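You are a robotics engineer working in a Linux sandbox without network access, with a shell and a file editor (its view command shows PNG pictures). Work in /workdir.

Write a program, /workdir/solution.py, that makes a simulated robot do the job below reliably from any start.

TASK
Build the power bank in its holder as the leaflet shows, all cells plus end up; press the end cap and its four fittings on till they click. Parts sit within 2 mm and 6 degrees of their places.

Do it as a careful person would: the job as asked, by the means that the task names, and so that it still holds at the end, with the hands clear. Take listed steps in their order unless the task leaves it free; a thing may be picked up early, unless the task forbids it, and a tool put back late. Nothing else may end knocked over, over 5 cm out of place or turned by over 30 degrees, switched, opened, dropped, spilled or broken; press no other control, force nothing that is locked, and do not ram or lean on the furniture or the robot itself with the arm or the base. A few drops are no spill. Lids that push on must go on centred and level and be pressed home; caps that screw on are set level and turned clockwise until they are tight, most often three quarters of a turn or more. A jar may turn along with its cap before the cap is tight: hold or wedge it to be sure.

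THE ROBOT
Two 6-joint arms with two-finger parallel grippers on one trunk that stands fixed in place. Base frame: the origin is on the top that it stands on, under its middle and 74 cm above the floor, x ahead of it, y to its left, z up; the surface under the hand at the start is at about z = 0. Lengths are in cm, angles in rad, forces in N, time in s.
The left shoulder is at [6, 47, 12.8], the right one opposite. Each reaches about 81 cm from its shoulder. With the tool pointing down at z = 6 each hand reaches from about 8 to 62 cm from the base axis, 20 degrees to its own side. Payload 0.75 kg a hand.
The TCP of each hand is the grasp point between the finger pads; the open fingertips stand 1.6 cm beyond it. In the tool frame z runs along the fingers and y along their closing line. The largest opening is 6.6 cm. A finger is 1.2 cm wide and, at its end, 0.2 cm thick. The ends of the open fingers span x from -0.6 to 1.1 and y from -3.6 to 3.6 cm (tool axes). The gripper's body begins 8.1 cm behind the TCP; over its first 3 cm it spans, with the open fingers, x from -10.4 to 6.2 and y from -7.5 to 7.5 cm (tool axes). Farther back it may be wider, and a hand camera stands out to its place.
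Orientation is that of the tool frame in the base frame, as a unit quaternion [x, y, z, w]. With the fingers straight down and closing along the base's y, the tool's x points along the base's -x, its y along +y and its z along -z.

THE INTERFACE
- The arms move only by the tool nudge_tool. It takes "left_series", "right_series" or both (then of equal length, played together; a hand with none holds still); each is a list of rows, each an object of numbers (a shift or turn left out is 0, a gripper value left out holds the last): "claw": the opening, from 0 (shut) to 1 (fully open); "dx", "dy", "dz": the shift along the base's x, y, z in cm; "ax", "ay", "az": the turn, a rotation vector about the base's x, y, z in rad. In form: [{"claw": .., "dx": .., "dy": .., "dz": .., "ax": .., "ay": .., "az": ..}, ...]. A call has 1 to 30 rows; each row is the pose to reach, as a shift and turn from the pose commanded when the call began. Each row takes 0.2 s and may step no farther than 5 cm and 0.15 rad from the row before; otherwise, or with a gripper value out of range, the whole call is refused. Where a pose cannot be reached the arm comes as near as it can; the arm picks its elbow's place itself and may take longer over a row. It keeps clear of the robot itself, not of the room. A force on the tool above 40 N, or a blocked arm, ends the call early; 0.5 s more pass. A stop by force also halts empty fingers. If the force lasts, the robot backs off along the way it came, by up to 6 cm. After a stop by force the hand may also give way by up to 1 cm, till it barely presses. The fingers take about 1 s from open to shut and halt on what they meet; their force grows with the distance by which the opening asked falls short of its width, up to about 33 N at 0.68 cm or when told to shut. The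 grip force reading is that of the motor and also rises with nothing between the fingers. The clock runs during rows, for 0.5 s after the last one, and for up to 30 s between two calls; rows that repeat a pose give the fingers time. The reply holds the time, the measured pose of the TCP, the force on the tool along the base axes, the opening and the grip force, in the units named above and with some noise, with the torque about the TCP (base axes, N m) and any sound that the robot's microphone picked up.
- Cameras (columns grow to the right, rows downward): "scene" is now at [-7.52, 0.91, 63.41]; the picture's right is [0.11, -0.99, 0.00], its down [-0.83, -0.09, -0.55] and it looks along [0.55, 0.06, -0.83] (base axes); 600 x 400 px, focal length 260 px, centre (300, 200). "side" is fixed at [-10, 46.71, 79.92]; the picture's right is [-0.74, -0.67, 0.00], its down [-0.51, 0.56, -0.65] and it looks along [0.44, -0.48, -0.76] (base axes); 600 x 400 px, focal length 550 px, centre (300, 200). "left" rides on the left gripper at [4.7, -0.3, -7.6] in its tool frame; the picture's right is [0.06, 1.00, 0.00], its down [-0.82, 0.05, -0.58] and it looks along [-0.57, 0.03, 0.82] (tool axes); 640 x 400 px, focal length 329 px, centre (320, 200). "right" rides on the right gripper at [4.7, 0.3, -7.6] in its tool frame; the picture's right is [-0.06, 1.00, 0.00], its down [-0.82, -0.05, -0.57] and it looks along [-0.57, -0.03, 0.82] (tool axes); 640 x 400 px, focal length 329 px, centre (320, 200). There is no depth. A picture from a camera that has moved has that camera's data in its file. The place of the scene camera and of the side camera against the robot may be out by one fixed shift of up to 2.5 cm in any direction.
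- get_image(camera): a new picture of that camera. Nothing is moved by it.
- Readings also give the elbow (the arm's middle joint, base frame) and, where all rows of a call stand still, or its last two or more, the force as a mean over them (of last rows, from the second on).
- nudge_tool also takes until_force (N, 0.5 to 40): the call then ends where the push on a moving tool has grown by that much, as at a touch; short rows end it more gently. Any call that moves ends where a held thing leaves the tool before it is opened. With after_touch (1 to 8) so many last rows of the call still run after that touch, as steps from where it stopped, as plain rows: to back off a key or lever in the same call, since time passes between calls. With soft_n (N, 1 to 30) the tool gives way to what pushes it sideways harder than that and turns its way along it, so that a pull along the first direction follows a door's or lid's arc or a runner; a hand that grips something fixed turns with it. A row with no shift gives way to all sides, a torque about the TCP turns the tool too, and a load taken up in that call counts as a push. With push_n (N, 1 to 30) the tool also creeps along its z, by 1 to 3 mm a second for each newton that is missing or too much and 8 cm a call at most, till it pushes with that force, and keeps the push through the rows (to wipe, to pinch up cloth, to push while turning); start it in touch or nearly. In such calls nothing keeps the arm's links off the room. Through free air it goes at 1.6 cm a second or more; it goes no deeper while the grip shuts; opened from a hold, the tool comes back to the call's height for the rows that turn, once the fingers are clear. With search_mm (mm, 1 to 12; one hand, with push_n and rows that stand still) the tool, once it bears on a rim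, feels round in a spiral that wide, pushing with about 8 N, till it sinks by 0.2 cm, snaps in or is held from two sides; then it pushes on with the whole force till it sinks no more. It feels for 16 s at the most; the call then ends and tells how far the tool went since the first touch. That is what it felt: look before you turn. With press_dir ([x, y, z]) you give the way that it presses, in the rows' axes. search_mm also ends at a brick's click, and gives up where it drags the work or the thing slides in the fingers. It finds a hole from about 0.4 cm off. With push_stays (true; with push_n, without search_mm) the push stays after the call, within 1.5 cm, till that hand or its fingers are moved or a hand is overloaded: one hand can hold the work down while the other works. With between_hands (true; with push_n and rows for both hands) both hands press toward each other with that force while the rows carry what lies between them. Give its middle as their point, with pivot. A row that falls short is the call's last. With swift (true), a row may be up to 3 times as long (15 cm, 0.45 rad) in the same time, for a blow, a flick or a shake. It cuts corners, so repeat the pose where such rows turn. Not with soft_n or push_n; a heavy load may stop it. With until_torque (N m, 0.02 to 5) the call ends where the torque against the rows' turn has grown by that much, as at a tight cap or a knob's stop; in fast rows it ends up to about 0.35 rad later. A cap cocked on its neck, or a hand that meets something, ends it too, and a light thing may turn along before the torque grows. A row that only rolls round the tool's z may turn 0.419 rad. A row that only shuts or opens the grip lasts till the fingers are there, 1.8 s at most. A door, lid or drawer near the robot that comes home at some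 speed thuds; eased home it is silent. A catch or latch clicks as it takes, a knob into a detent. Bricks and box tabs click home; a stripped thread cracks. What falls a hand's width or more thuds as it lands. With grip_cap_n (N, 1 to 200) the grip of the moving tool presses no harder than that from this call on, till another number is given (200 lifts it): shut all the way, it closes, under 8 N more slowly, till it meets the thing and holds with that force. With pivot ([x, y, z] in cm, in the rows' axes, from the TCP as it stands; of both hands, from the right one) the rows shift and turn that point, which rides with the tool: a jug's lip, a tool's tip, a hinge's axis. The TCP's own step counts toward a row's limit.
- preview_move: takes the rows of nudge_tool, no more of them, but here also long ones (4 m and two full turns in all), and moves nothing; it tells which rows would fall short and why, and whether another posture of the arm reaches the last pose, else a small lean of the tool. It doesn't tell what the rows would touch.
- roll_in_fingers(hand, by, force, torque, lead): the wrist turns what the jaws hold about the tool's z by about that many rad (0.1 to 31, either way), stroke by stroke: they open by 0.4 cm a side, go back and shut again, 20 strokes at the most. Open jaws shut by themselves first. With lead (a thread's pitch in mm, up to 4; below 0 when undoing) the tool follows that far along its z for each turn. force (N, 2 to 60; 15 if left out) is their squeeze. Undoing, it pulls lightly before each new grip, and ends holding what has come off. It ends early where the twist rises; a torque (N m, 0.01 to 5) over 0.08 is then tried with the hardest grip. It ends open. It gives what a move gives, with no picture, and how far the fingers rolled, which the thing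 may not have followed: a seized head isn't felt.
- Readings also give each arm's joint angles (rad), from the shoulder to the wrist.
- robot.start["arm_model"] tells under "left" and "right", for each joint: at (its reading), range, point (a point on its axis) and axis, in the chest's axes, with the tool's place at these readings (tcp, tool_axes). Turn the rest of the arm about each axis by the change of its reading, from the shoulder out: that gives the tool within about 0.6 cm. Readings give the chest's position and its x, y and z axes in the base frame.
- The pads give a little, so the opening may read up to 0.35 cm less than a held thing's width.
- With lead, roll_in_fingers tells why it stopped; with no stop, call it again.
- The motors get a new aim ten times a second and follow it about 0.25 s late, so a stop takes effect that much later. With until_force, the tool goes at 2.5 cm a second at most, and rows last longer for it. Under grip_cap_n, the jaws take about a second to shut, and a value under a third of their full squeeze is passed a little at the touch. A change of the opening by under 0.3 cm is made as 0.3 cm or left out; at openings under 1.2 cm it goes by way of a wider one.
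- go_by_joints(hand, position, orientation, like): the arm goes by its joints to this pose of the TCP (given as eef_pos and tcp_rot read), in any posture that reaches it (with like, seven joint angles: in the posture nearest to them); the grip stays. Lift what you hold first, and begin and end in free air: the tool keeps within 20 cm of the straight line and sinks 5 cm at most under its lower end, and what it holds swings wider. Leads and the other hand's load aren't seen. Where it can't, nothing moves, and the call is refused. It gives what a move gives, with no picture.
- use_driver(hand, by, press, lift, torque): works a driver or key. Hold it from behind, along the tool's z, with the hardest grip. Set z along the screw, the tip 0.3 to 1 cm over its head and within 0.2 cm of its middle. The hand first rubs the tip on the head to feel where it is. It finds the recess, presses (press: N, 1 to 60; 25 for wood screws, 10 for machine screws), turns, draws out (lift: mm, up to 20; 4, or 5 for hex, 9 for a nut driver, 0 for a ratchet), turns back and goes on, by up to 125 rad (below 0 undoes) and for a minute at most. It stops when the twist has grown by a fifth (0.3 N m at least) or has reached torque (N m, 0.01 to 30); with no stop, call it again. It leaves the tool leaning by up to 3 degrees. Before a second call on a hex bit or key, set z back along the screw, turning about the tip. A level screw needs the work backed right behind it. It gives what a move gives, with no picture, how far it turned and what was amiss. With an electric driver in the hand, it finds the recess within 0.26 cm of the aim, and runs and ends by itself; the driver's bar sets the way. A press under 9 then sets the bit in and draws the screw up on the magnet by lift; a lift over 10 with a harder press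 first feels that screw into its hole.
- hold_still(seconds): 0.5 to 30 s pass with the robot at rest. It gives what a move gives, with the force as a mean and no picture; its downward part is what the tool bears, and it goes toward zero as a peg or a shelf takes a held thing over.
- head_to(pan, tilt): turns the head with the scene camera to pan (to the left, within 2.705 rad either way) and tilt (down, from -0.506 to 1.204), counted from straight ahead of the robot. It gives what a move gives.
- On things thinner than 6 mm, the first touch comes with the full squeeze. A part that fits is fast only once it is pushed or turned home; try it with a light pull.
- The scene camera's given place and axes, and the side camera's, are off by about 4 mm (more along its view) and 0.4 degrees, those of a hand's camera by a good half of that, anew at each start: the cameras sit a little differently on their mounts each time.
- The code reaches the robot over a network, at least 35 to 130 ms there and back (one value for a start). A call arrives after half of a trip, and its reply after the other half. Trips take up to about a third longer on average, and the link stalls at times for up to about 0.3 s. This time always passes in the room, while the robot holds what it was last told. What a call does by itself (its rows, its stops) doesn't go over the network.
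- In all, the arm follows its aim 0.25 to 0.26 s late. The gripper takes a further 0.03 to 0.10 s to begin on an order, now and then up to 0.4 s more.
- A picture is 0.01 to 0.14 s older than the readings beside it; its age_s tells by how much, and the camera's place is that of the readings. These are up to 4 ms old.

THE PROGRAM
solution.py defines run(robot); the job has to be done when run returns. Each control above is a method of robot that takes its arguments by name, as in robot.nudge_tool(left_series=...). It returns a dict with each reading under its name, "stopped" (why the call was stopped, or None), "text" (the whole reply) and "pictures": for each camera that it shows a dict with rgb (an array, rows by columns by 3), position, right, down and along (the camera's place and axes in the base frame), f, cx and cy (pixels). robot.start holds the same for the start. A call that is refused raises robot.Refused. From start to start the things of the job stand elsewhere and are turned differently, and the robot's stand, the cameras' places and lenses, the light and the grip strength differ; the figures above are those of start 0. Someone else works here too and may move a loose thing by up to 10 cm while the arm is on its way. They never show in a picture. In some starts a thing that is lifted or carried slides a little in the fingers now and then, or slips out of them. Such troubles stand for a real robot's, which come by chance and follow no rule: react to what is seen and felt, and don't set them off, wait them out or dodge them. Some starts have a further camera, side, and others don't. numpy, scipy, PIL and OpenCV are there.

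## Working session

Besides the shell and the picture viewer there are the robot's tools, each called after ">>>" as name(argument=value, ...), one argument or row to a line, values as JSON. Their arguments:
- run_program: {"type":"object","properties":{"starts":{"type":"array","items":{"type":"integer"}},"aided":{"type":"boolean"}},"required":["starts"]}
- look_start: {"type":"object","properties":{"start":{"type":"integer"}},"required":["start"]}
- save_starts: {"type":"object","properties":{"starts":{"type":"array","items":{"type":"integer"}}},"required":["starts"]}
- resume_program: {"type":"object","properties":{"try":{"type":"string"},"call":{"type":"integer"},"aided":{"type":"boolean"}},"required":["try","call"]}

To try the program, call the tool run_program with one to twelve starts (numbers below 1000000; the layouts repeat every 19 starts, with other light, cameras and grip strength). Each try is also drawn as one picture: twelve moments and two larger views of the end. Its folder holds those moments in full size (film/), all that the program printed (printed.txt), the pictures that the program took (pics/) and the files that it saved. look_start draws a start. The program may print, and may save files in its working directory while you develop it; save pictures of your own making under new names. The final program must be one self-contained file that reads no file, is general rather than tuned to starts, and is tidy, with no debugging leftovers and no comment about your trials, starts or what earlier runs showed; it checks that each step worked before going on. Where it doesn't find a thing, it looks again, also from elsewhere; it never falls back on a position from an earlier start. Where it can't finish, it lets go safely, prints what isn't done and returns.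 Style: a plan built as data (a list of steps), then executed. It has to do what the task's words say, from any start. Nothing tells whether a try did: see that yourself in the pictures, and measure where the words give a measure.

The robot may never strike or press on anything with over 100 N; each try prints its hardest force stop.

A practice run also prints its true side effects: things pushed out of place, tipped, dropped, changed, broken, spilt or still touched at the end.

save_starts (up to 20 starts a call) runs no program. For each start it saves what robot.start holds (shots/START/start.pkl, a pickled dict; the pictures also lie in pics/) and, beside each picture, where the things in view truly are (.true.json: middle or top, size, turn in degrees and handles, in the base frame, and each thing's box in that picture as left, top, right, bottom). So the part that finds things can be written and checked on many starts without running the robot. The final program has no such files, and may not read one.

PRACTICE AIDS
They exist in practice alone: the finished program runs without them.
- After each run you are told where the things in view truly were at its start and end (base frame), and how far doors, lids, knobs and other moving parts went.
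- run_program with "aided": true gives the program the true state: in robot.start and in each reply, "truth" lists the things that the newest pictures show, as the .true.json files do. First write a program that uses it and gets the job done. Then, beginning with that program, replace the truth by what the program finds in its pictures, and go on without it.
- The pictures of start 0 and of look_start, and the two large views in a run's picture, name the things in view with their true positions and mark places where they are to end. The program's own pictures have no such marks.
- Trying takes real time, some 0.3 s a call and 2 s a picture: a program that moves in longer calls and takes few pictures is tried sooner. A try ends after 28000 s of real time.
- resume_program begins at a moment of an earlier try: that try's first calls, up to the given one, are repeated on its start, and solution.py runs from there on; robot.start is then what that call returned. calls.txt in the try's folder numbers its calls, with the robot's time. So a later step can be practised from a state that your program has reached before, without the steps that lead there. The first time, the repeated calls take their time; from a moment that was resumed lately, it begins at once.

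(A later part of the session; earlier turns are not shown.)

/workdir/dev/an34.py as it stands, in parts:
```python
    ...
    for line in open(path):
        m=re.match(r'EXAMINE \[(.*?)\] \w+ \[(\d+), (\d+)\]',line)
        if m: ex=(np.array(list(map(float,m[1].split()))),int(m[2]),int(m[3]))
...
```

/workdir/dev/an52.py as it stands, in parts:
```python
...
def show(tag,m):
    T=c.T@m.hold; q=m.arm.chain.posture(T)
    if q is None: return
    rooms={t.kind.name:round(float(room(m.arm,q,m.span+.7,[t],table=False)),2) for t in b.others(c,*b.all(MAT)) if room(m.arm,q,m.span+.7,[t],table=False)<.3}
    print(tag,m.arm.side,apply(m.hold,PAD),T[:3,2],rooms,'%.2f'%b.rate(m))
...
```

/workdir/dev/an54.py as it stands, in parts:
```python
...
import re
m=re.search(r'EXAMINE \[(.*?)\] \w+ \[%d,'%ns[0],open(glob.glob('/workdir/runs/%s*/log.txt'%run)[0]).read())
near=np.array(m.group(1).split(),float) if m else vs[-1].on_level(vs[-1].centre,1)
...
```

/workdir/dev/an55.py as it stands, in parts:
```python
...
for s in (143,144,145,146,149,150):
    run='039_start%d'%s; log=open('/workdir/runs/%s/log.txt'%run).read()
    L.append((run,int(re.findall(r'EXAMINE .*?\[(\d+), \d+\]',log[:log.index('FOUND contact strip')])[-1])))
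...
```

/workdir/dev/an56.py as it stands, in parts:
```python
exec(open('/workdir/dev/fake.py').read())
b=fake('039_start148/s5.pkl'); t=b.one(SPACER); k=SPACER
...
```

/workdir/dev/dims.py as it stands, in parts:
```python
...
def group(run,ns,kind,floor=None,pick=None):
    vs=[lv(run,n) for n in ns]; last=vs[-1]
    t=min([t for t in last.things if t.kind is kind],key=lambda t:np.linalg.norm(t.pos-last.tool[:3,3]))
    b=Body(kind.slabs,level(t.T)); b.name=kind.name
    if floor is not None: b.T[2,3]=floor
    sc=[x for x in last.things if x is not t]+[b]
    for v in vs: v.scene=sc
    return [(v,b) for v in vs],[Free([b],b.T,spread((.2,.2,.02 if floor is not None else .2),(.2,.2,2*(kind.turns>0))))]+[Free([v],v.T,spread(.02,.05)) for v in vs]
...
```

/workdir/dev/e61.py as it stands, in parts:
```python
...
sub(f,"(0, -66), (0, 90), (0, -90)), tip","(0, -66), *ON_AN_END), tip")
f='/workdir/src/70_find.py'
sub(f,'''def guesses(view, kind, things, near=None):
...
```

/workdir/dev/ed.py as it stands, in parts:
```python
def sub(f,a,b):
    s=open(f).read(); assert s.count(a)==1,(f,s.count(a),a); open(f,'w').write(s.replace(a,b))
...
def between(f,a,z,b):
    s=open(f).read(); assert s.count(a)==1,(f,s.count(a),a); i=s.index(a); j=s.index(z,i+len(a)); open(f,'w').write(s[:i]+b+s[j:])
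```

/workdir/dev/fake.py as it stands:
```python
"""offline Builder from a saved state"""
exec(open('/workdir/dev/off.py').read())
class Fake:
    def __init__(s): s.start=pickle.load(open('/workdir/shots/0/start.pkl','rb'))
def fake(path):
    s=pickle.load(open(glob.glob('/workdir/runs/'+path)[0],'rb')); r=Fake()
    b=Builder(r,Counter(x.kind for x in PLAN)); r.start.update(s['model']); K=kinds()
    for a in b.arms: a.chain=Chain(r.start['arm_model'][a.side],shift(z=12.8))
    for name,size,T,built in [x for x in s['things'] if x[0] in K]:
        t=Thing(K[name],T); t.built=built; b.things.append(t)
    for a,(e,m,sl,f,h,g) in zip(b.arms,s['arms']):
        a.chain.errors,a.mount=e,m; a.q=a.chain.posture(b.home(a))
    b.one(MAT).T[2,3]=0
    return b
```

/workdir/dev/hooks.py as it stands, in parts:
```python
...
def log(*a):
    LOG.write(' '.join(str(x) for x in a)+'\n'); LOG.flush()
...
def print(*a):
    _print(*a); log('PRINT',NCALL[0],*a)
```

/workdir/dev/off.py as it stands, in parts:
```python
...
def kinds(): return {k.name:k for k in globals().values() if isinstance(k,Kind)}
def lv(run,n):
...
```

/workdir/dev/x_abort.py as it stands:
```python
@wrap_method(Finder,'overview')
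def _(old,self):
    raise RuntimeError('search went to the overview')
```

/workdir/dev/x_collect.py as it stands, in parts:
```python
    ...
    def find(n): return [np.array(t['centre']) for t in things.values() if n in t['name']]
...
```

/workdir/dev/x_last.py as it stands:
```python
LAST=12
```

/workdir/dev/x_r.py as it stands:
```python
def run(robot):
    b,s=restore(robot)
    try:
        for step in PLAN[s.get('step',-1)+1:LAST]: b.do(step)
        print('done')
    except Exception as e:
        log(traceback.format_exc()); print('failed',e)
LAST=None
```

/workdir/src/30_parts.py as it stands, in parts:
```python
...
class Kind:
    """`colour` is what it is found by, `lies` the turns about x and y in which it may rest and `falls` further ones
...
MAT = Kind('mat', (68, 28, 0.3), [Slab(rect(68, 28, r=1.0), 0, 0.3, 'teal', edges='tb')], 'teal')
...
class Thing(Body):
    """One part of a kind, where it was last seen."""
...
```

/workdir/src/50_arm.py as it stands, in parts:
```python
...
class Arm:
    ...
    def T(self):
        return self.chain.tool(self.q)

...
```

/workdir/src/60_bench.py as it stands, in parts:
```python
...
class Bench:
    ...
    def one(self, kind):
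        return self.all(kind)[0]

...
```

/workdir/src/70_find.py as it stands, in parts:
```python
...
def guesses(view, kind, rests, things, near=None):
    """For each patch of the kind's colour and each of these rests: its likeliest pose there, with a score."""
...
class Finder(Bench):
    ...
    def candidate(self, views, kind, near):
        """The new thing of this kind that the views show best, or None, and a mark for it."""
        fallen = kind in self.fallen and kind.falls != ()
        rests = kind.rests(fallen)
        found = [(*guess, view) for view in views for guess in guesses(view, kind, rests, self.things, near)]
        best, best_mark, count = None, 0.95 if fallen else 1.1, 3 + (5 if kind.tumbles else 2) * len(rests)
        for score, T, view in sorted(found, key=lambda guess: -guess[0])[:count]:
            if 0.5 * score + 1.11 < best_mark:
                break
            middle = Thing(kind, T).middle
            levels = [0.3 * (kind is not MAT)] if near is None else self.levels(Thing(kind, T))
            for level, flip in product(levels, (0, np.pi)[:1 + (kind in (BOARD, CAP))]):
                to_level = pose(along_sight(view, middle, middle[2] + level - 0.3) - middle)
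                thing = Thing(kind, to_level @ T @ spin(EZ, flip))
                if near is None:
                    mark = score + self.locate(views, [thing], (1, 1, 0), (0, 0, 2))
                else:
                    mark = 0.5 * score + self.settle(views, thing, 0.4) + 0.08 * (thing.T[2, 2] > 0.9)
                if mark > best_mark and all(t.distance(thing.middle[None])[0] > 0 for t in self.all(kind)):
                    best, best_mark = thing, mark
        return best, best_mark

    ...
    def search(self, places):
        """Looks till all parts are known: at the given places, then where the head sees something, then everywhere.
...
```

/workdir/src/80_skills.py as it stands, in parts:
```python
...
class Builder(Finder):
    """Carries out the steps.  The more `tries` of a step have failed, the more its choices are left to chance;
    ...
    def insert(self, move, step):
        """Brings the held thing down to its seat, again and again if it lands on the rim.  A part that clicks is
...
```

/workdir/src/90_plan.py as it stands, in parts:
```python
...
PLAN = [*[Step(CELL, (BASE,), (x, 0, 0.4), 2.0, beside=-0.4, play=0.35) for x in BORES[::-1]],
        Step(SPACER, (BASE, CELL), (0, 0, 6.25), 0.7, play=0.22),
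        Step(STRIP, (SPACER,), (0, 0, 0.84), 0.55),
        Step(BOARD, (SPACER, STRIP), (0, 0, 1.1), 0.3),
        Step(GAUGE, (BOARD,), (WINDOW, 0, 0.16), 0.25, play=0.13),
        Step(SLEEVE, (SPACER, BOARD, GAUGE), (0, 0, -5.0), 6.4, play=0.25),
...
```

View /workdir/v/show2.jpg

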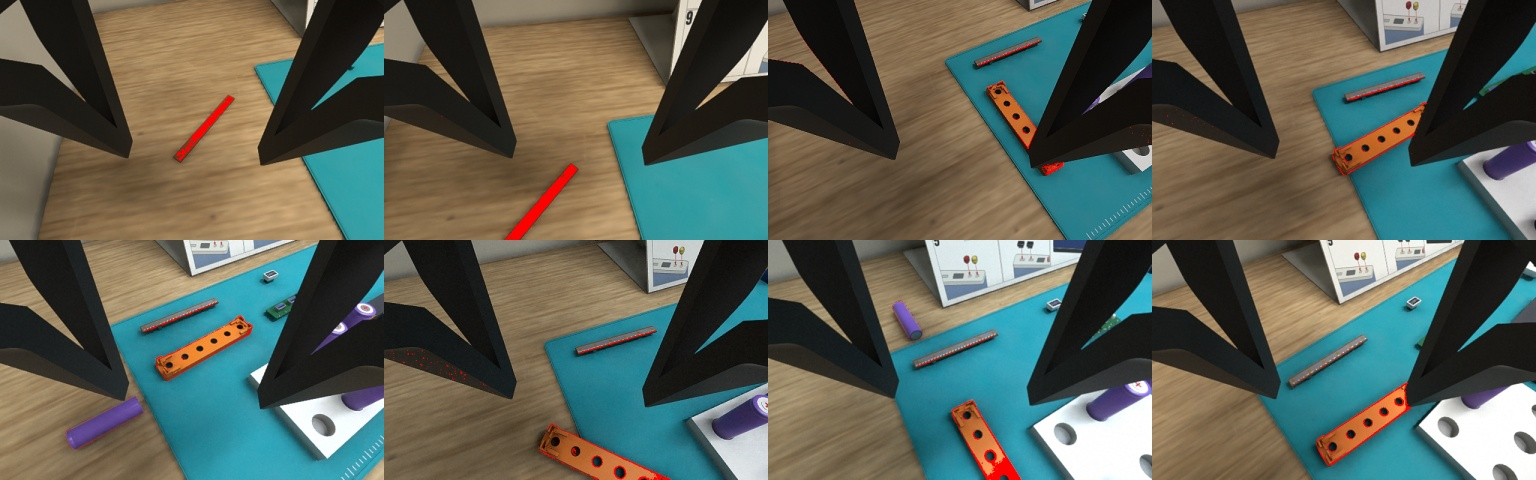

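```bash
cd /workdir && cat > dev/an57.py <<'E'
exec(open('/workdir/dev/fake.py').read())
import re
from collections import defaultdict
b=Builder(Fake(),Counter(x.kind for x in PLAN)); K=kinds(); R=defaultdict(list)
runs=sorted(glob.glob('/workdir/runs/03[789]_start*'))[int(sys.argv[1])::2]
for path in runs:
    run=path.split('/')[-1]; log=open(path+'/log.txt').read()
    for name in sys.argv[2].split(','):
        kind=K[name]; i=log.find('FOUND '+name)
        if i<0: continue
        m=list(re.finditer(r'EXAMINE \[(.*?)\] \w+ \[(\d+), (\d+)\]',log[:i]))[-1]; near=np.array(m.group(1).split(),float)
        was=np.array(re.search(r'\[(.*?)\]',log[i:]).group(1).split(),float)
        vs=[lv(run,int(m.group(k))) for k in (2,3)]; b.things=[t for t in vs[-1].things if t.kind is not kind]; b.one(MAT).T[2,3]=0
        b.fallen=set(); t,mark=b.candidate(vs,kind,near)
        b.fallen={kind}; real=Kind.rests; Kind.rests=lambda s,f=False: real(s,True)[1:]; u,mark2=b.candidate(vs,kind,near); Kind.rests=real
        R[name].append('%.2f%s/%.2f%s'%(mark,'' if t and np.linalg.norm(t.middle-was)<.15 else '(!%s)'%(t and (t.middle-was).round(1)),mark2,'' if not u or u.T[2,2]<.5 else 'u'))
for k,r in R.items(): print(k,' '.join(r))
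E
export OMP_NUM_THREADS=1; K="spacer,contact strip,board,gauge,end cap"; python3 dev/an57.py 0 "$K" > v/a1.txt & python3 dev/an57.py 1 "$K" > v/a2.txt; wait; sort v/a1.txt v/a2.txt
```

```text
board 1.21/1.22 1.22/1.20 1.15(![ 0.1 -0.6  0.7])/1.23 1.19/1.19 1.54/1.46 1.19/1.24 1.27/1.20 1.23/1.16 1.28/1.28 1.23/1.21 1.22/1.21 1.39/1.23
board 1.25/1.19 1.21/1.22 1.10(!None)/0.95 1.40/1.30 1.51/1.41 1.21/1.21 1.50/1.43 1.19/1.18 1.34/1.28 1.24/1.24 1.20/1.21
contact strip 1.39/1.25 1.39/1.33 1.53/1.45 1.39(![-0.  -0.4  0. ])/1.23 1.38/1.31 1.36/1.31 1.35/1.30 1.43/1.36 1.54/1.46 1.38/1.31 1.34/1.31
contact strip 1.39/1.31 1.36/1.30 1.11/1.11 1.37/1.32 1.43/1.36 1.48/1.32 1.46(![-0.  -0.5 -0. ])/1.37 1.43/1.38 1.38/1.31 1.49/1.42 1.31/1.22 1.33/1.27
end cap 1.42/1.34 1.23/1.16 1.52/1.35 1.53/1.44 1.55/1.46 1.55/1.47 1.52/1.45 1.42/1.23 1.55/1.47 1.48/1.40 1.56/1.39
end cap 1.48/1.33 1.56/1.47 1.50/1.40 1.53/1.43 1.44/1.33 1.54/1.47 1.55/1.43 1.53/1.36 1.47/1.33 1.53/1.45 1.42/1.25 1.55/1.47
gauge 1.49/1.44 1.51/1.45 1.49/1.48 1.59/1.51 1.50/1.45 1.48/1.32 1.40/1.37 1.47/1.42 1.53/1.42 1.45/1.39 1.40/1.36
gauge 1.53/1.50 1.46/1.34 1.47/1.36 1.40/1.31 1.54/1.47 1.52/1.45 1.55/1.49 1.58/1.51 1.53/1.43 1.54/1.48 1.56/1.51 1.57/1.51
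spacer 1.27/0.95 1.44/0.95 1.44/0.95 1.12/0.95 1.16/0.95 1.29/0.95 1.28/0.95 1.42/0.99 1.50/1.06 1.27/0.95 1.40/0.95
spacer 1.50/1.14 1.38/0.95 1.36/1.00 1.34/0.95 1.44/1.01 1.37/1.02 1.50/0.95 1.38/0.95 1.33/0.95 1.27/0.95 1.32/0.98 1.31/0.95
```

```bash
cd /workdir && python3 - <<'E'
import glob
r=sorted(glob.glob('/workdir/runs/03[789]_start*')); print(r[0::2][2],r[1::2][2],r[0::2][3],r[1::2][3],r[0::2][6],r[1::2][6])
E
for r in 037_start132 037_start133; do grep -B12 "FOUND board" runs/$r/log.txt | grep "EXAMINE\|FOUND board" | tail -2; done; grep -h "FOUND board" runs/03[789]*/log.txt | cut -c1-100 | head -12
```

```text
/workdir/runs/037_start132 /workdir/runs/037_start133 /workdir/runs/037_start134 /workdir/runs/038_start135 /workdir/runs/038_start140 /workdir/runs/038_start141
EXAMINE [35.12 10.71  1.  ] left [102, 104]
  FOUND board [40.02  7.26  1.47] z 1.07 tilt 0 yaw -88 ['0.49', '0.77']
EXAMINE [46.14 -2.93  1.  ] right [51, 53]
  FOUND board [39.12  7.34  1.41] z 1.01 tilt 0 yaw -88 ['0.62', '0.82']
  FOUND board [40.19  8.17  1.42] z 1.02 tilt 0 yaw -87 ['0.67', '0.75']
  FOUND board [40.13  8.17  1.42] z 1.02 tilt 0 yaw -87 ['0.64', '0.80']
  FOUND board [39.71  7.19  1.47] z 1.07 tilt 0 yaw -89 ['0.24', '0.77']
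  FOUND board [39.45  7.32  1.47] z 1.07 tilt 0 yaw -90 ['0.58', '0.95']
  FOUND board [29.59  7.94  1.42] z 1.02 tilt 0 yaw -87 ['0.70', '0.74']
  FOUND board [39.82  8.    0.71] z 0.31 tilt 0 yaw -88 ['0.00', '0.87']
  FOUND board [40.02  7.26  1.47] z 1.07 tilt 0 yaw -88 ['0.49', '0.77']
  FOUND board [39.12  7.34  1.41] z 1.01 tilt 0 yaw -88 ['0.62', '0.82']
  FOUND board [40.36 13.06  1.45] z 1.05 tilt 0 yaw -87 ['0.44', '0.72']
  FOUND board [39.44  7.68  1.44] z 1.04 tilt 0 yaw -88 ['0.68', '0.93']
  FOUND board [30.37  7.92  1.41] z 1.01 tilt 0 yaw -87 ['0.89', '0.98']
  FOUND board [29.54  7.5   1.4 ] z 1.00 tilt 0 yaw -88 ['0.81', '0.97']
```

```bash
cd /workdir && python3 dev/an54.py 037_start132 board 102 104 | grep -v "tilt 180" | cut -c1-130; cp v/show.jpg v/show2.jpg; python3 dev/an54.py 037_start133 board 51 53 | grep -v "tilt 180" | cut -c1-130; python3 -c "
import cv2,numpy as np
cv2.imwrite('/workdir/v/show.jpg',np.vstack([cv2.imread('/workdir/v/show2.jpg'),cv2.imread('/workdir/v/show.jpg')]))"
```

```text
guess 102 0.78 [40.7  6.6  0.7] tilt 0 yaw -88
guess 104 0.91 [40.44  7.13  0.7 ] tilt 0 yaw -88
 settle from z 0.70 tilt 0 -> 0.76 [40.02  7.26  1.47] up [-0.  0.  1.] yaw -88 ['0.49', '0.77']
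 settle from z 0.70 tilt 0 -> 0.48 [40.1   7.38  1.15] up [-0.16  0.06  0.99] yaw 90 ['0.51', '0.51']
 settle from z 1.40 tilt 0 -> 0.76 [40.02  7.26  1.47] up [-0.  0.  1.] yaw -88 ['0.49', '0.77']
 settle from z 1.40 tilt 0 -> 0.49 [40.01  7.42  1.31] up [-0.14  0.06  0.99] yaw 90 ['0.54', '0.53']
 settle from z 0.70 tilt 0 -> 0.76 [40.02  7.26  1.47] up [-0.  0.  1.] yaw -88 ['0.49', '0.77']
 settle from z 0.70 tilt 0 -> 0.45 [40.21  6.72  0.9 ] up [-0.24 -0.05  0.97] yaw 93 ['0.32', '0.56']
 settle from z 1.40 tilt 0 -> 0.76 [40.02  7.26  1.47] up [-0.  0.  1.] yaw -88 ['0.49', '0.77']
 settle from z 1.40 tilt 0 -> 0.48 [40.01  7.42  1.31] up [-0.14  0.06  0.99] yaw 90 ['0.54', '0.54']
1.3012330678915478 [40.02  7.26  1.47]
guess 51 0.51 [39.5   7.73  0.7 ] tilt 0 yaw -92
guess 53 0.46 [38.93  9.9   0.7 ] tilt 0 yaw -87
 settle from z 0.70 tilt 0 -> 0.53 [39.28  7.97  0.74] up [-0. -0.  1.] yaw -89 ['0.32', '0.37']
 settle from z 0.70 tilt 0 -> 0.40 [39.3   7.5   0.73] up [-0.  0.  1.] yaw 91 ['0.32', '0.27']
 settle from z 1.40 tilt 0 -> 0.64 [39.12  7.33  1.41] up [0. 0. 1.] yaw -88 ['0.55', '0.56']
 settle from z 1.40 tilt 0 -> 0.45 [39.14  6.94  1.4 ] up [0. 0. 1.] yaw 92 ['0.50', '0.37']
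 settle from z 0.70 tilt 0 -> 0.56 [39.07  9.48  1.41] up [0. 0. 1.] yaw -88 ['0.53', '0.52']
 settle from z 0.70 tilt 0 -> 0.57 [39.07  9.24  1.4 ] up [0. 0. 1.] yaw 92 ['0.66', '0.48']
 settle from z 1.40 tilt 0 -> 0.49 [39.12  9.29  1.57] up [ 0.09 -0.01  1.  ] yaw -88 ['0.44', '0.54']
 settle from z 1.40 tilt 0 -> 0.58 [39.07  9.21  1.4 ] up [0. 0. 1.] yaw 92 ['0.67', '0.48']
0.9785891810005155 [39.12  7.33  1.41]
```

View /workdir/v/show.jpg

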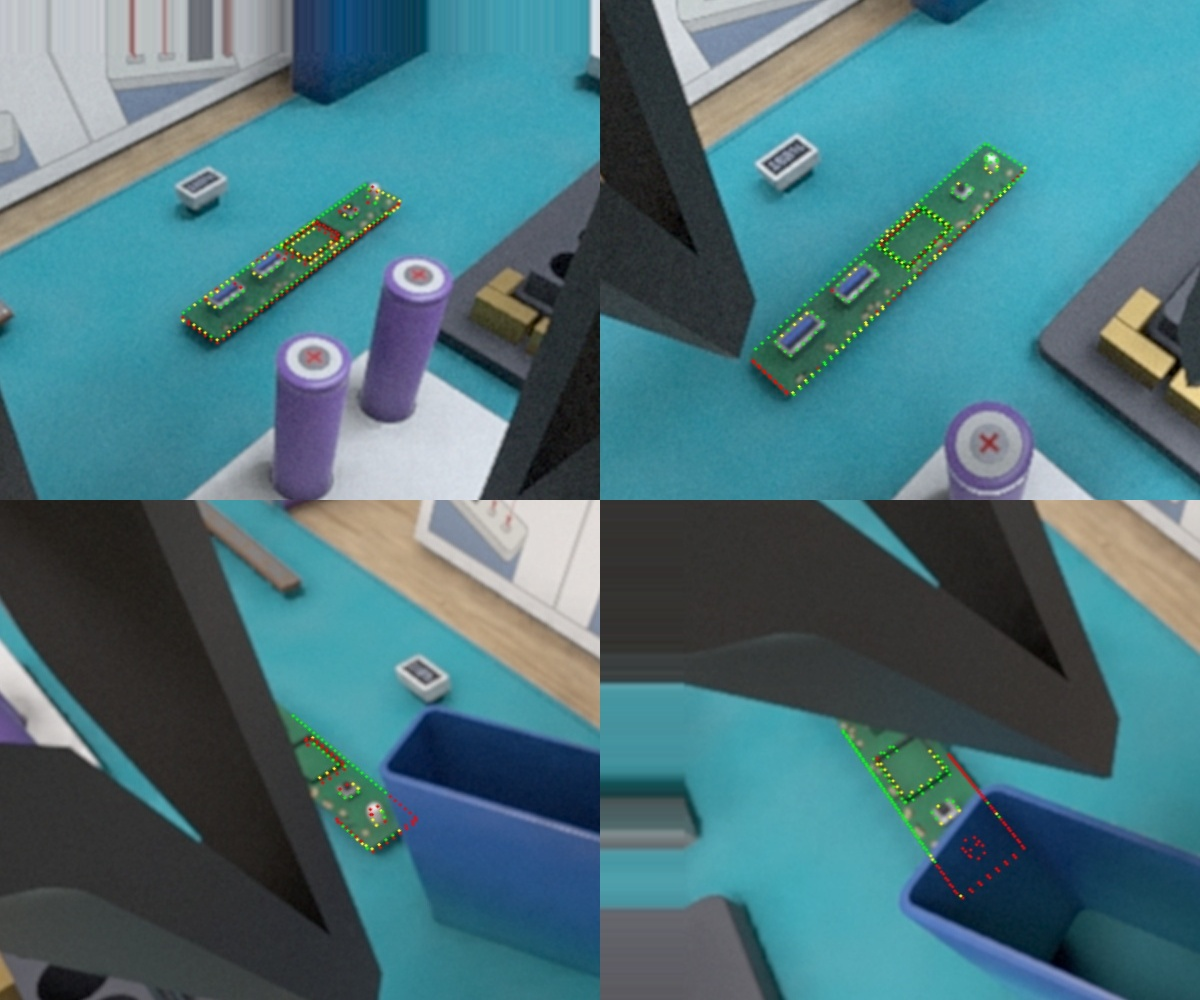

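```bash
cd /workdir && python3 - <<'E'
import sys; sys.path.insert(0,'/workdir/dev')
from ed import *
f='/workdir/src/70_find.py'
between(f,"        fallen = kind in self.fallen and kind.falls != ()\n","            middle = Thing(kind, T).middle\n","""        fallen = kind in self.fallen and kind.falls != ()
        rests, best = kind.rests(fallen), None
        best_mark, if_upright = (0.95, 0.16) if fallen else (1.1, 0.08)
        found = [(*guess, view) for view in views for guess in guesses(view, kind, rests, self.things, near)]
        for score, T, view in sorted(found, key=lambda guess: -guess[0])[:3 + (5 if kind.tumbles else 2) * len(rests)]:
            if 0.5 * score + 1.03 + if_upright < best_mark:
                break
""")
sub(f,"+ 0.08 * (thing.T[2, 2] > 0.9)","+ if_upright * (thing.T[2, 2] > 0.9)")
E
awk 'length>120{print FILENAME": "FNR}' src/*.py; grep SAVED runs/047_start148/log.txt | tail -1;  dev/build.sh dev/hooks.py dev/x_r.py dev/x_abort.py dev/x_last.py dev/x_flip.py runs/039_start148/s6.pkl && echo built; grep "SAVED s6" runs/039_start148/log.txt
```

```text
SAVED s6.pkl call 641
built
SAVED s6.pkl call 539
```

>>> resume_program(
  try="runs/039_start148",
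  call=539,
)

```text
start 148: the program ran to its end; ended at 1058 s after 295 calls; force stops 5, the hardest at 40 N; side effects: none; picture: runs/048_start148/film.png
truly, at the start (base frame, cm): purple cell middle [22.3, 22.7, 3.6], turned 161.0 degrees; purple cell middle [17.6, 15.9, 0.9], turned 92.0 degrees; purple cell middle [22.4, -2.4, 3.6], turned -174.0 degrees; purple cell middle [49.7, 23.7, 3.6], turned 166.0 degrees; purple cell middle [32.0, 16.0, 3.9], turned -90.0 degrees; purple cell middle [32.0, 11.8, 3.9], turned -90.0 degrees; orange cell spacer middle [37.0, 27.3, 1.0], turned 167.0 degrees; contact strip middle [45.8, 23.5, 1.1], turned -92.0 degrees; green charge board middle [39.8, 7.5, 1.4], turned -88.0 degrees; charge gauge middle [45.8, 7.5, 1.3], turned -90.0 degrees; blue aluminium sleeve middle [47.3, -15.3, 3.8], turned -108.0 degrees; white end cap middle [37.8, -21.5, 1.5], turned -90.0 degrees; rubber port cover middle [14.9, -1.1, 0.6], turned 118.0 degrees; rubber port cover middle [12.9, -19.8, 0.6], turned -120.0 degrees; red power button middle [27.9, -17.6, 0.9], turned 136.0 degrees; yellow torch lens middle [23.9, -8.6, 0.9], turned -115.0 degrees
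truly, at the end (base frame, cm): purple cell middle [30.4, -0.6, 4.7], turned 137.0 degrees; purple cell middle [30.3, 3.6, 4.7], turned -99.0 degrees; purple cell middle [30.4, -6.7, 4.7], turned -167.0 degrees; purple cell middle [30.4, 1.5, 4.7], turned 115.0 degrees; purple cell middle [30.4, -2.5, 4.7], turned -115.0 degrees; purple cell middle [30.4, -4.6, 4.7], turned -113.0 degrees; orange cell spacer middle [30.4, -1.5, 8.0], turned 91.0 degrees; contact strip middle [30.4, -1.6, 8.3], turned -89.0 degrees; green charge board middle [30.4, -1.5, 8.9], turned -89.0 degrees; charge gauge middle [41.3, 35.5, 0.6], turned -18.0 degrees; blue aluminium sleeve middle [47.3, -15.3, 3.8], turned -108.0 degrees; white end cap middle [37.8, -21.5, 1.5], turned -90.0 degrees; rubber port cover middle [14.9, -1.1, 0.6], turned 118.0 degrees; rubber port cover middle [12.9, -19.8, 0.6], turned -120.0 degrees; red power button middle [27.9, -17.6, 0.9], turned 136.0 degrees; yellow torch lens middle [23.9, -8.6, 0.9], turned -115.0 degrees
HACK the contact strip has been left to topple
the hand met something; trying again
the hand met something; trying again
the hand met something; trying again
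the hand met something; trying again
the hand met something; trying again
the left arm was stopped: stopped in row 5 (left hand): the arm was blocked (hand on something outside); the commanded pose is now the measured one; trying again
the contact strip has been left to topple; trying again
HACK the gauge is not where it was
the gauge is not where it was; trying again
the gauge is not where it was; trying again
the gauge is not where it was; trying again
failed CRASH RuntimeError('search went to the overview')
```

```bash
cd /workdir; ls; ls keep; wc -l src/*.py; grep -v "creep\|locate\|stops so far" runs/048_start148/log.txt | cut -c1-170 | head -150
```

```text
dev
keep
pics
runs
shots
solution.py
src
start0
v
src_028
src_029
src_029pre
src_031
src_036
src_039
src_039a
   116 src/10_geom.py
   110 src/20_solid.py
   157 src/30_parts.py
   259 src/40_fit.py
    49 src/45_hand.py
   234 src/50_arm.py
   101 src/55_space.py
   172 src/60_bench.py
   337 src/70_find.py
   457 src/80_skills.py
    25 src/90_plan.py
    14 src/95_run.py
  2031 total
 PICK 540 contact strip left [45.66 24.03  1.15] tilt 0 gap 1.4 tool z [-0.02 -0.71 -0.71]
  jaws [-0.2 -0.1  0.3] mm [-0.1  0.  -0.2] deg w 0.99
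  grip 556 True agree 0.94 moved [0.6 0.1 0.2] mm [-0.7 -0.   0.6] deg w 0.99
  tips in part [0.79 0.04]
 SETDOWN 556 contact strip [41. 42.  0.]
  grip 559 True agree 0.97 moved [-0.1  0.1  0.4] mm [-0.1 -0.   0.1] deg w 0.99
  SINK 567 from [-0.  -0.7  6.1] mm [-0.1 -0.2 -0.2] deg rests -0.15 owed 0.28 now [ 1.6 -0.2 -1.5] mm [-0.7 -0.5  0.3] deg
  jaws [ 0.1 -0.   0.2] mm [ 0.1 -0.2  0.1] deg w 2.68
PRINT 570 HACK the contact strip has been left to topple
EXAMINE [43.32 39.07  1.  ] left [572, 574]
  FOUND contact strip [40.91 41.97  0.16] z 0.30 tilt 180 yaw -52 ['1.00', '0.98']
SEARCHED time 85 cpu 3
SAVED f574.pkl call 574
STEP 7 contact strip 574 time 85 cpu 3
 PICK 574 contact strip left [40.91 41.97  0.16] tilt 180 gap 1.4 tool z [ 0.44 -0.56 -0.71]
   call 584 {} {'stopped': 'stopped in row 3 (left hand): the force on the tool passed its limit at 40 N (the readings are from after the stop); the commanded pose is now
PRINT 584 the hand met something; trying again
 PICK 585 contact strip left [40.83 42.01  0.21] tilt 180 gap 1.4 tool z [ 0.44 -0.55 -0.71]
   call 596 {} {'stopped': 'stopped in row 2 (left hand): the force on the tool passed its limit at 40 N (the readings are from after the stop); the commanded pose is now
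PRINT 596 the hand met something; trying again
 PICK 597 contact strip left [40.85 42.05  0.24] tilt 180 gap 1.4 tool z [ 0.44 -0.55 -0.71]
   call 608 {} {'stopped': 'stopped in row 2 (left hand): the force on the tool passed its limit at 40 N (the readings are from after the stop); the commanded pose is now
PRINT 608 the hand met something; trying again
 PICK 609 contact strip left [40.82 42.01  0.25] tilt 180 gap 1.4 tool z [ 0.44 -0.55 -0.71]
   call 619 {} {'stopped': 'stopped in row 3 (left hand): the force on the tool passed its limit at 40 N (the readings are from after the stop); the commanded pose is now
PRINT 619 the hand met something; trying again
 PICK 620 contact strip left [40.84 42.05  0.25] tilt 180 gap 1.4 tool z [ 0.44 -0.55 -0.71]
   call 631 {} {'stopped': 'stopped in row 2 (left hand): the force on the tool passed its limit at 40 N (the readings are from after the stop); the commanded pose is now
PRINT 631 the hand met something; trying again
 PICK 632 contact strip left [40.8  41.99  0.22] tilt 180 gap 1.4 tool z [ 0.44 -0.55 -0.71]
   call 633 {} {'stopped': 'stopped in row 5 (left hand): the arm was blocked (hand on something outside); the commanded pose is now the measured one', 'stopped in row 5 
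PRINT 633 the left arm was stopped: stopped in row 5 (left hand): the arm was blocked (hand on something outside); the commanded pose is now the measured one; trying agai
 PICK 634 contact strip left [40.8  41.99  0.22] tilt 180 gap 1.4 tool z [-0.44  0.55 -0.71]
  jaws [-0.  0. -0.] mm [ 0. -0. -0.] deg w 0.97
  grip 649 True agree 1.00 moved [ 0.  -0.   0.4] mm [-0.1 -0.1 -0.1] deg w 0.97
  tips in part [ 0.14 -0.59]
 SETDOWN 649 contact strip [41. 42.  0.]
  grip 652 True agree 0.99 moved [-0.  -0.   0.1] mm [-0.  0. -0.] deg w 0.97
  SINK 659 from [ 1.1 -0.7  5.9] mm [-0.3 -0.4 -0.1] deg rests 0.06 owed 0.28 now [-0.7  0.5  0.6] mm [-0.1 -0.3 -0.1] deg
  jaws [-0.   0.1  0.1] mm [0. 0. 0.] deg w 2.67
PRINT 662 the contact strip has been left to topple; trying again
EXAMINE [38.7 45.   1. ] left [664, 666]
  FOUND contact strip [41.19 41.71  0.18] z 0.04 tilt 0 yaw -53 ['0.94', '0.98']
SEARCHED time 176 cpu 12
SAVED f666.pkl call 666
 PICK 666 contact strip left [41.19 41.71  0.18] tilt 0 gap 1.4 tool z [ 0.06 -0.08 -0.99]
  jaws [ 0.   0.2 -0.1] mm [ 0.1  0.1 -0. ] deg w 0.99
  grip 681 True agree 0.99 moved [-0.1  0.   0.6] mm [-0.  -0.8 -0.1] deg w 0.99
  tips in part [0.11 0.21]
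  grip 683 True agree 0.85 moved [ 0. -0. -0.] mm [ 0.  0. -0.] deg w 0.99
  grip 685 True agree 0.98 moved [-0.   0.   0.1] mm [-0.  -0.1  0.1] deg w 0.99
  grip 688 True agree 0.89 moved [ 0.  -0.  -0.1] mm [-0.   0.1 -0. ] deg w 0.99
  SINK 707 from [-0.2 -0.1  8.8] mm [-0.4  0.3  0.3] deg rests -0.04 owed 0.46 now [ 0.5 -0.9 -0.4] mm [-0.8  0.2  0.5] deg
  jaws [-0.4 -0.1  0.2] mm [ 0.1  0.2 -0. ] deg w 1.89
RESULT contact strip True [-0.1  0.1  0.5] mm [-1.5  0.4  0.2] deg
SAVED s7.pkl call 714
STEP 8 board 714 time 224 cpu 15
 PICK 714 board left [39.81  8.    1.44] tilt 0 gap 1.4 tool z [ 0.01 -0.1  -0.99]
  jaws [ 0.1 -0.1  0.2] mm [ 0. -0.  0.] deg w 1.89
  grip 735 True agree 0.91 moved [-0.2  0.   0.5] mm [-0.2 -0.6  0.4] deg w 1.89
  tips in part [-0.03  0.07]
  grip 737 True agree 0.89 moved [-0.   0.   0.1] mm [ 0.2 -0.  -0. ] deg w 1.89
  grip 739 True agree 0.89 moved [ 0.1  0.  -0.2] mm [0.2 0.2 0.1] deg w 1.89
  grip 742 True agree 0.92 moved [-0.4 -0.   0.7] mm [-0.2 -0.3 -0.1] deg w 1.89
  SINK 760 from [ 0.4 -0.   5.7] mm [-0.  -0.3  0. ] deg rests -0.15 owed 0.40 now [ 0.1 -0.4 -1.5] mm [-0.5 -0.4  0.1] deg
  jaws [-0.5 -0.2  0.1] mm [-0.2 -0.  -0. ] deg w 2.9
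RESULT board True [ 0.2 -0.1 -0.3] mm [-0.1 -0.2  0.1] deg
SAVED s8.pkl call 767
 PICK 767 gauge left [45.86  7.99  1.3 ] tilt 0 gap 1.4 tool z [ 0.71  0.01 -0.71]
  jaws [0.2 0.8 0.1] mm [ 0.2 -0.1  0.1] deg w 1.89
  grip 788 True agree 0.96 moved [-0.5 -0.  -0.5] mm [ 0.1 -0.6 -0.1] deg w 1.89
  tips in part [0.1  0.84]
 SETDOWN 788 gauge [41. 36.  0.]
  grip 791 True agree 0.83 moved [ 0.5 -0.   0.4] mm [-0.   1.9  0.1] deg w 1.89
  SINK 799 from [ 1.7 -0.5  8. ] mm [ 0.5 -2.1 -0.4] deg rests -0.01 owed 0.21 now [-0.3 -0.8 -0.1] mm [ 0.3 -1.8 -0.6] deg
  jaws [ 0.1  0.4 -0.9] mm [ 0.1  0.2 -0.1] deg w 3.58
 PICK 802 gauge left [41.03 35.92  0.61] tilt 90 gap 1.4 tool z [ 0.21  0.67 -0.71]
PRINT 804 HACK the gauge is not where it was
EXAMINE [41.26 37.45  1.  ] left [807, 809]
  FOUND gauge [41.13 35.87  0.67] z 0.70 tilt 96 yaw -18 ['0.78', '0.82']
SEARCHED time 312 cpu 24
SAVED f809.pkl call 809
STEP 9 gauge 809 time 312 cpu 24
 PICK 809 gauge left [41.13 35.87  0.67] tilt 96 gap 1.4 tool z [ 0.01 -0.   -1.  ]
PRINT 811 the gauge is not where it was; trying again
EXAMINE [40.94 35.4   1.  ] left [814, 816]
  FOUND gauge [41.13 36.03  0.72] z 0.75 tilt 97 yaw -18 ['0.70', '0.69']
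SEARCHED time 325 cpu 28
SAVED f816.pkl call 816
 PICK 816 gauge left [41.13 36.03  0.72] tilt 97 gap 1.4 tool z [-0.22 -0.67 -0.71]
PRINT 820 the gauge is not where it was; trying again
EXAMINE [41.2 36.3  1. ] left [823, 825]
  FOUND gauge [41.09 36.08  0.79] z 0.83 tilt 97 yaw -20 ['0.85', '0.80']
SEARCHED time 336 cpu 30
SAVED f825.pkl call 825
 PICK 825 gauge left [41.09 36.08  0.79] tilt 97 gap 1.4 tool z [-0.24 -0.66 -0.71]
PRINT 829 the gauge is not where it was; trying again
EXAMINE [41.19 36.32  1.  ] left [832, 834]
Traceback (most recent call last):
  File "solution.py", line 2205, in _
    try: r=old(self,step)
           ~~~^^^^^^^^^^^
  File "solution.py", line 1989, in do
    self.search(places)
    ~~~~~~~~~~~^^^^^^^^
  File "solution.py", line 2143, in <lambda>
    new=lambda *a,**k: f(old,*a,**k)
                       ~^^^^^^^^^^^^
  File "solution.py", line 2212, in _
    n=NCALL[0]; old(self,*a)
                ~~~^^^^^^^^^
  File "solution.py", line 1486, in search
    overview = overview or self.overview()
                           ~~~~~~~~~~~~~^^
  File "solution.py", line 2143, in <lambda>
    new=lambda *a,**k: f(old,*a,**k)
                       ~^^^^^^^^^^^^
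  File "solution.py", line 2231, in _
    raise RuntimeError('search went to the overview')
RuntimeError: search went to the overview

Traceback (most recent call last):
  File "solution.py", line 2205, in _
    try: r=old(self,step)
           ~~~^^^^^^^^^^^
  File "solution.py", line 1989, in do
    self.search(places)
    ~~~~~~~~~~~^^^^^^^^
  File "solution.py", line 2143, in <lambda>
    new=lambda *a,**k: f(old,*a,**k)
                       ~^^^^^^^^^^^^
  File "solution.py", line 2212, in _
    n=NCALL[0]; old(self,*a)
                ~~~^^^^^^^^^
  File "solution.py", line 1486, in search
    overview = overview or self.overview()
                           ~~~~~~~~~~~~~^^
  File "solution.py", line 2143, in <lambda>
    new=lambda *a,**k: f(old,*a,**k)
                       ~^^^^^^^^^^^^
  File "solution.py", line 2231, in _
    raise RuntimeError('search went to the overview')
RuntimeError: search went to the overview

During handling of the above exception, another exception occurred:

Traceback (most recent call last):
  File "solution.py", line 2222, in run
    for step in PLAN[s.get('step',-1)+1:LAST]: b.do(step)
                                               ~~~~^^^^^^
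```

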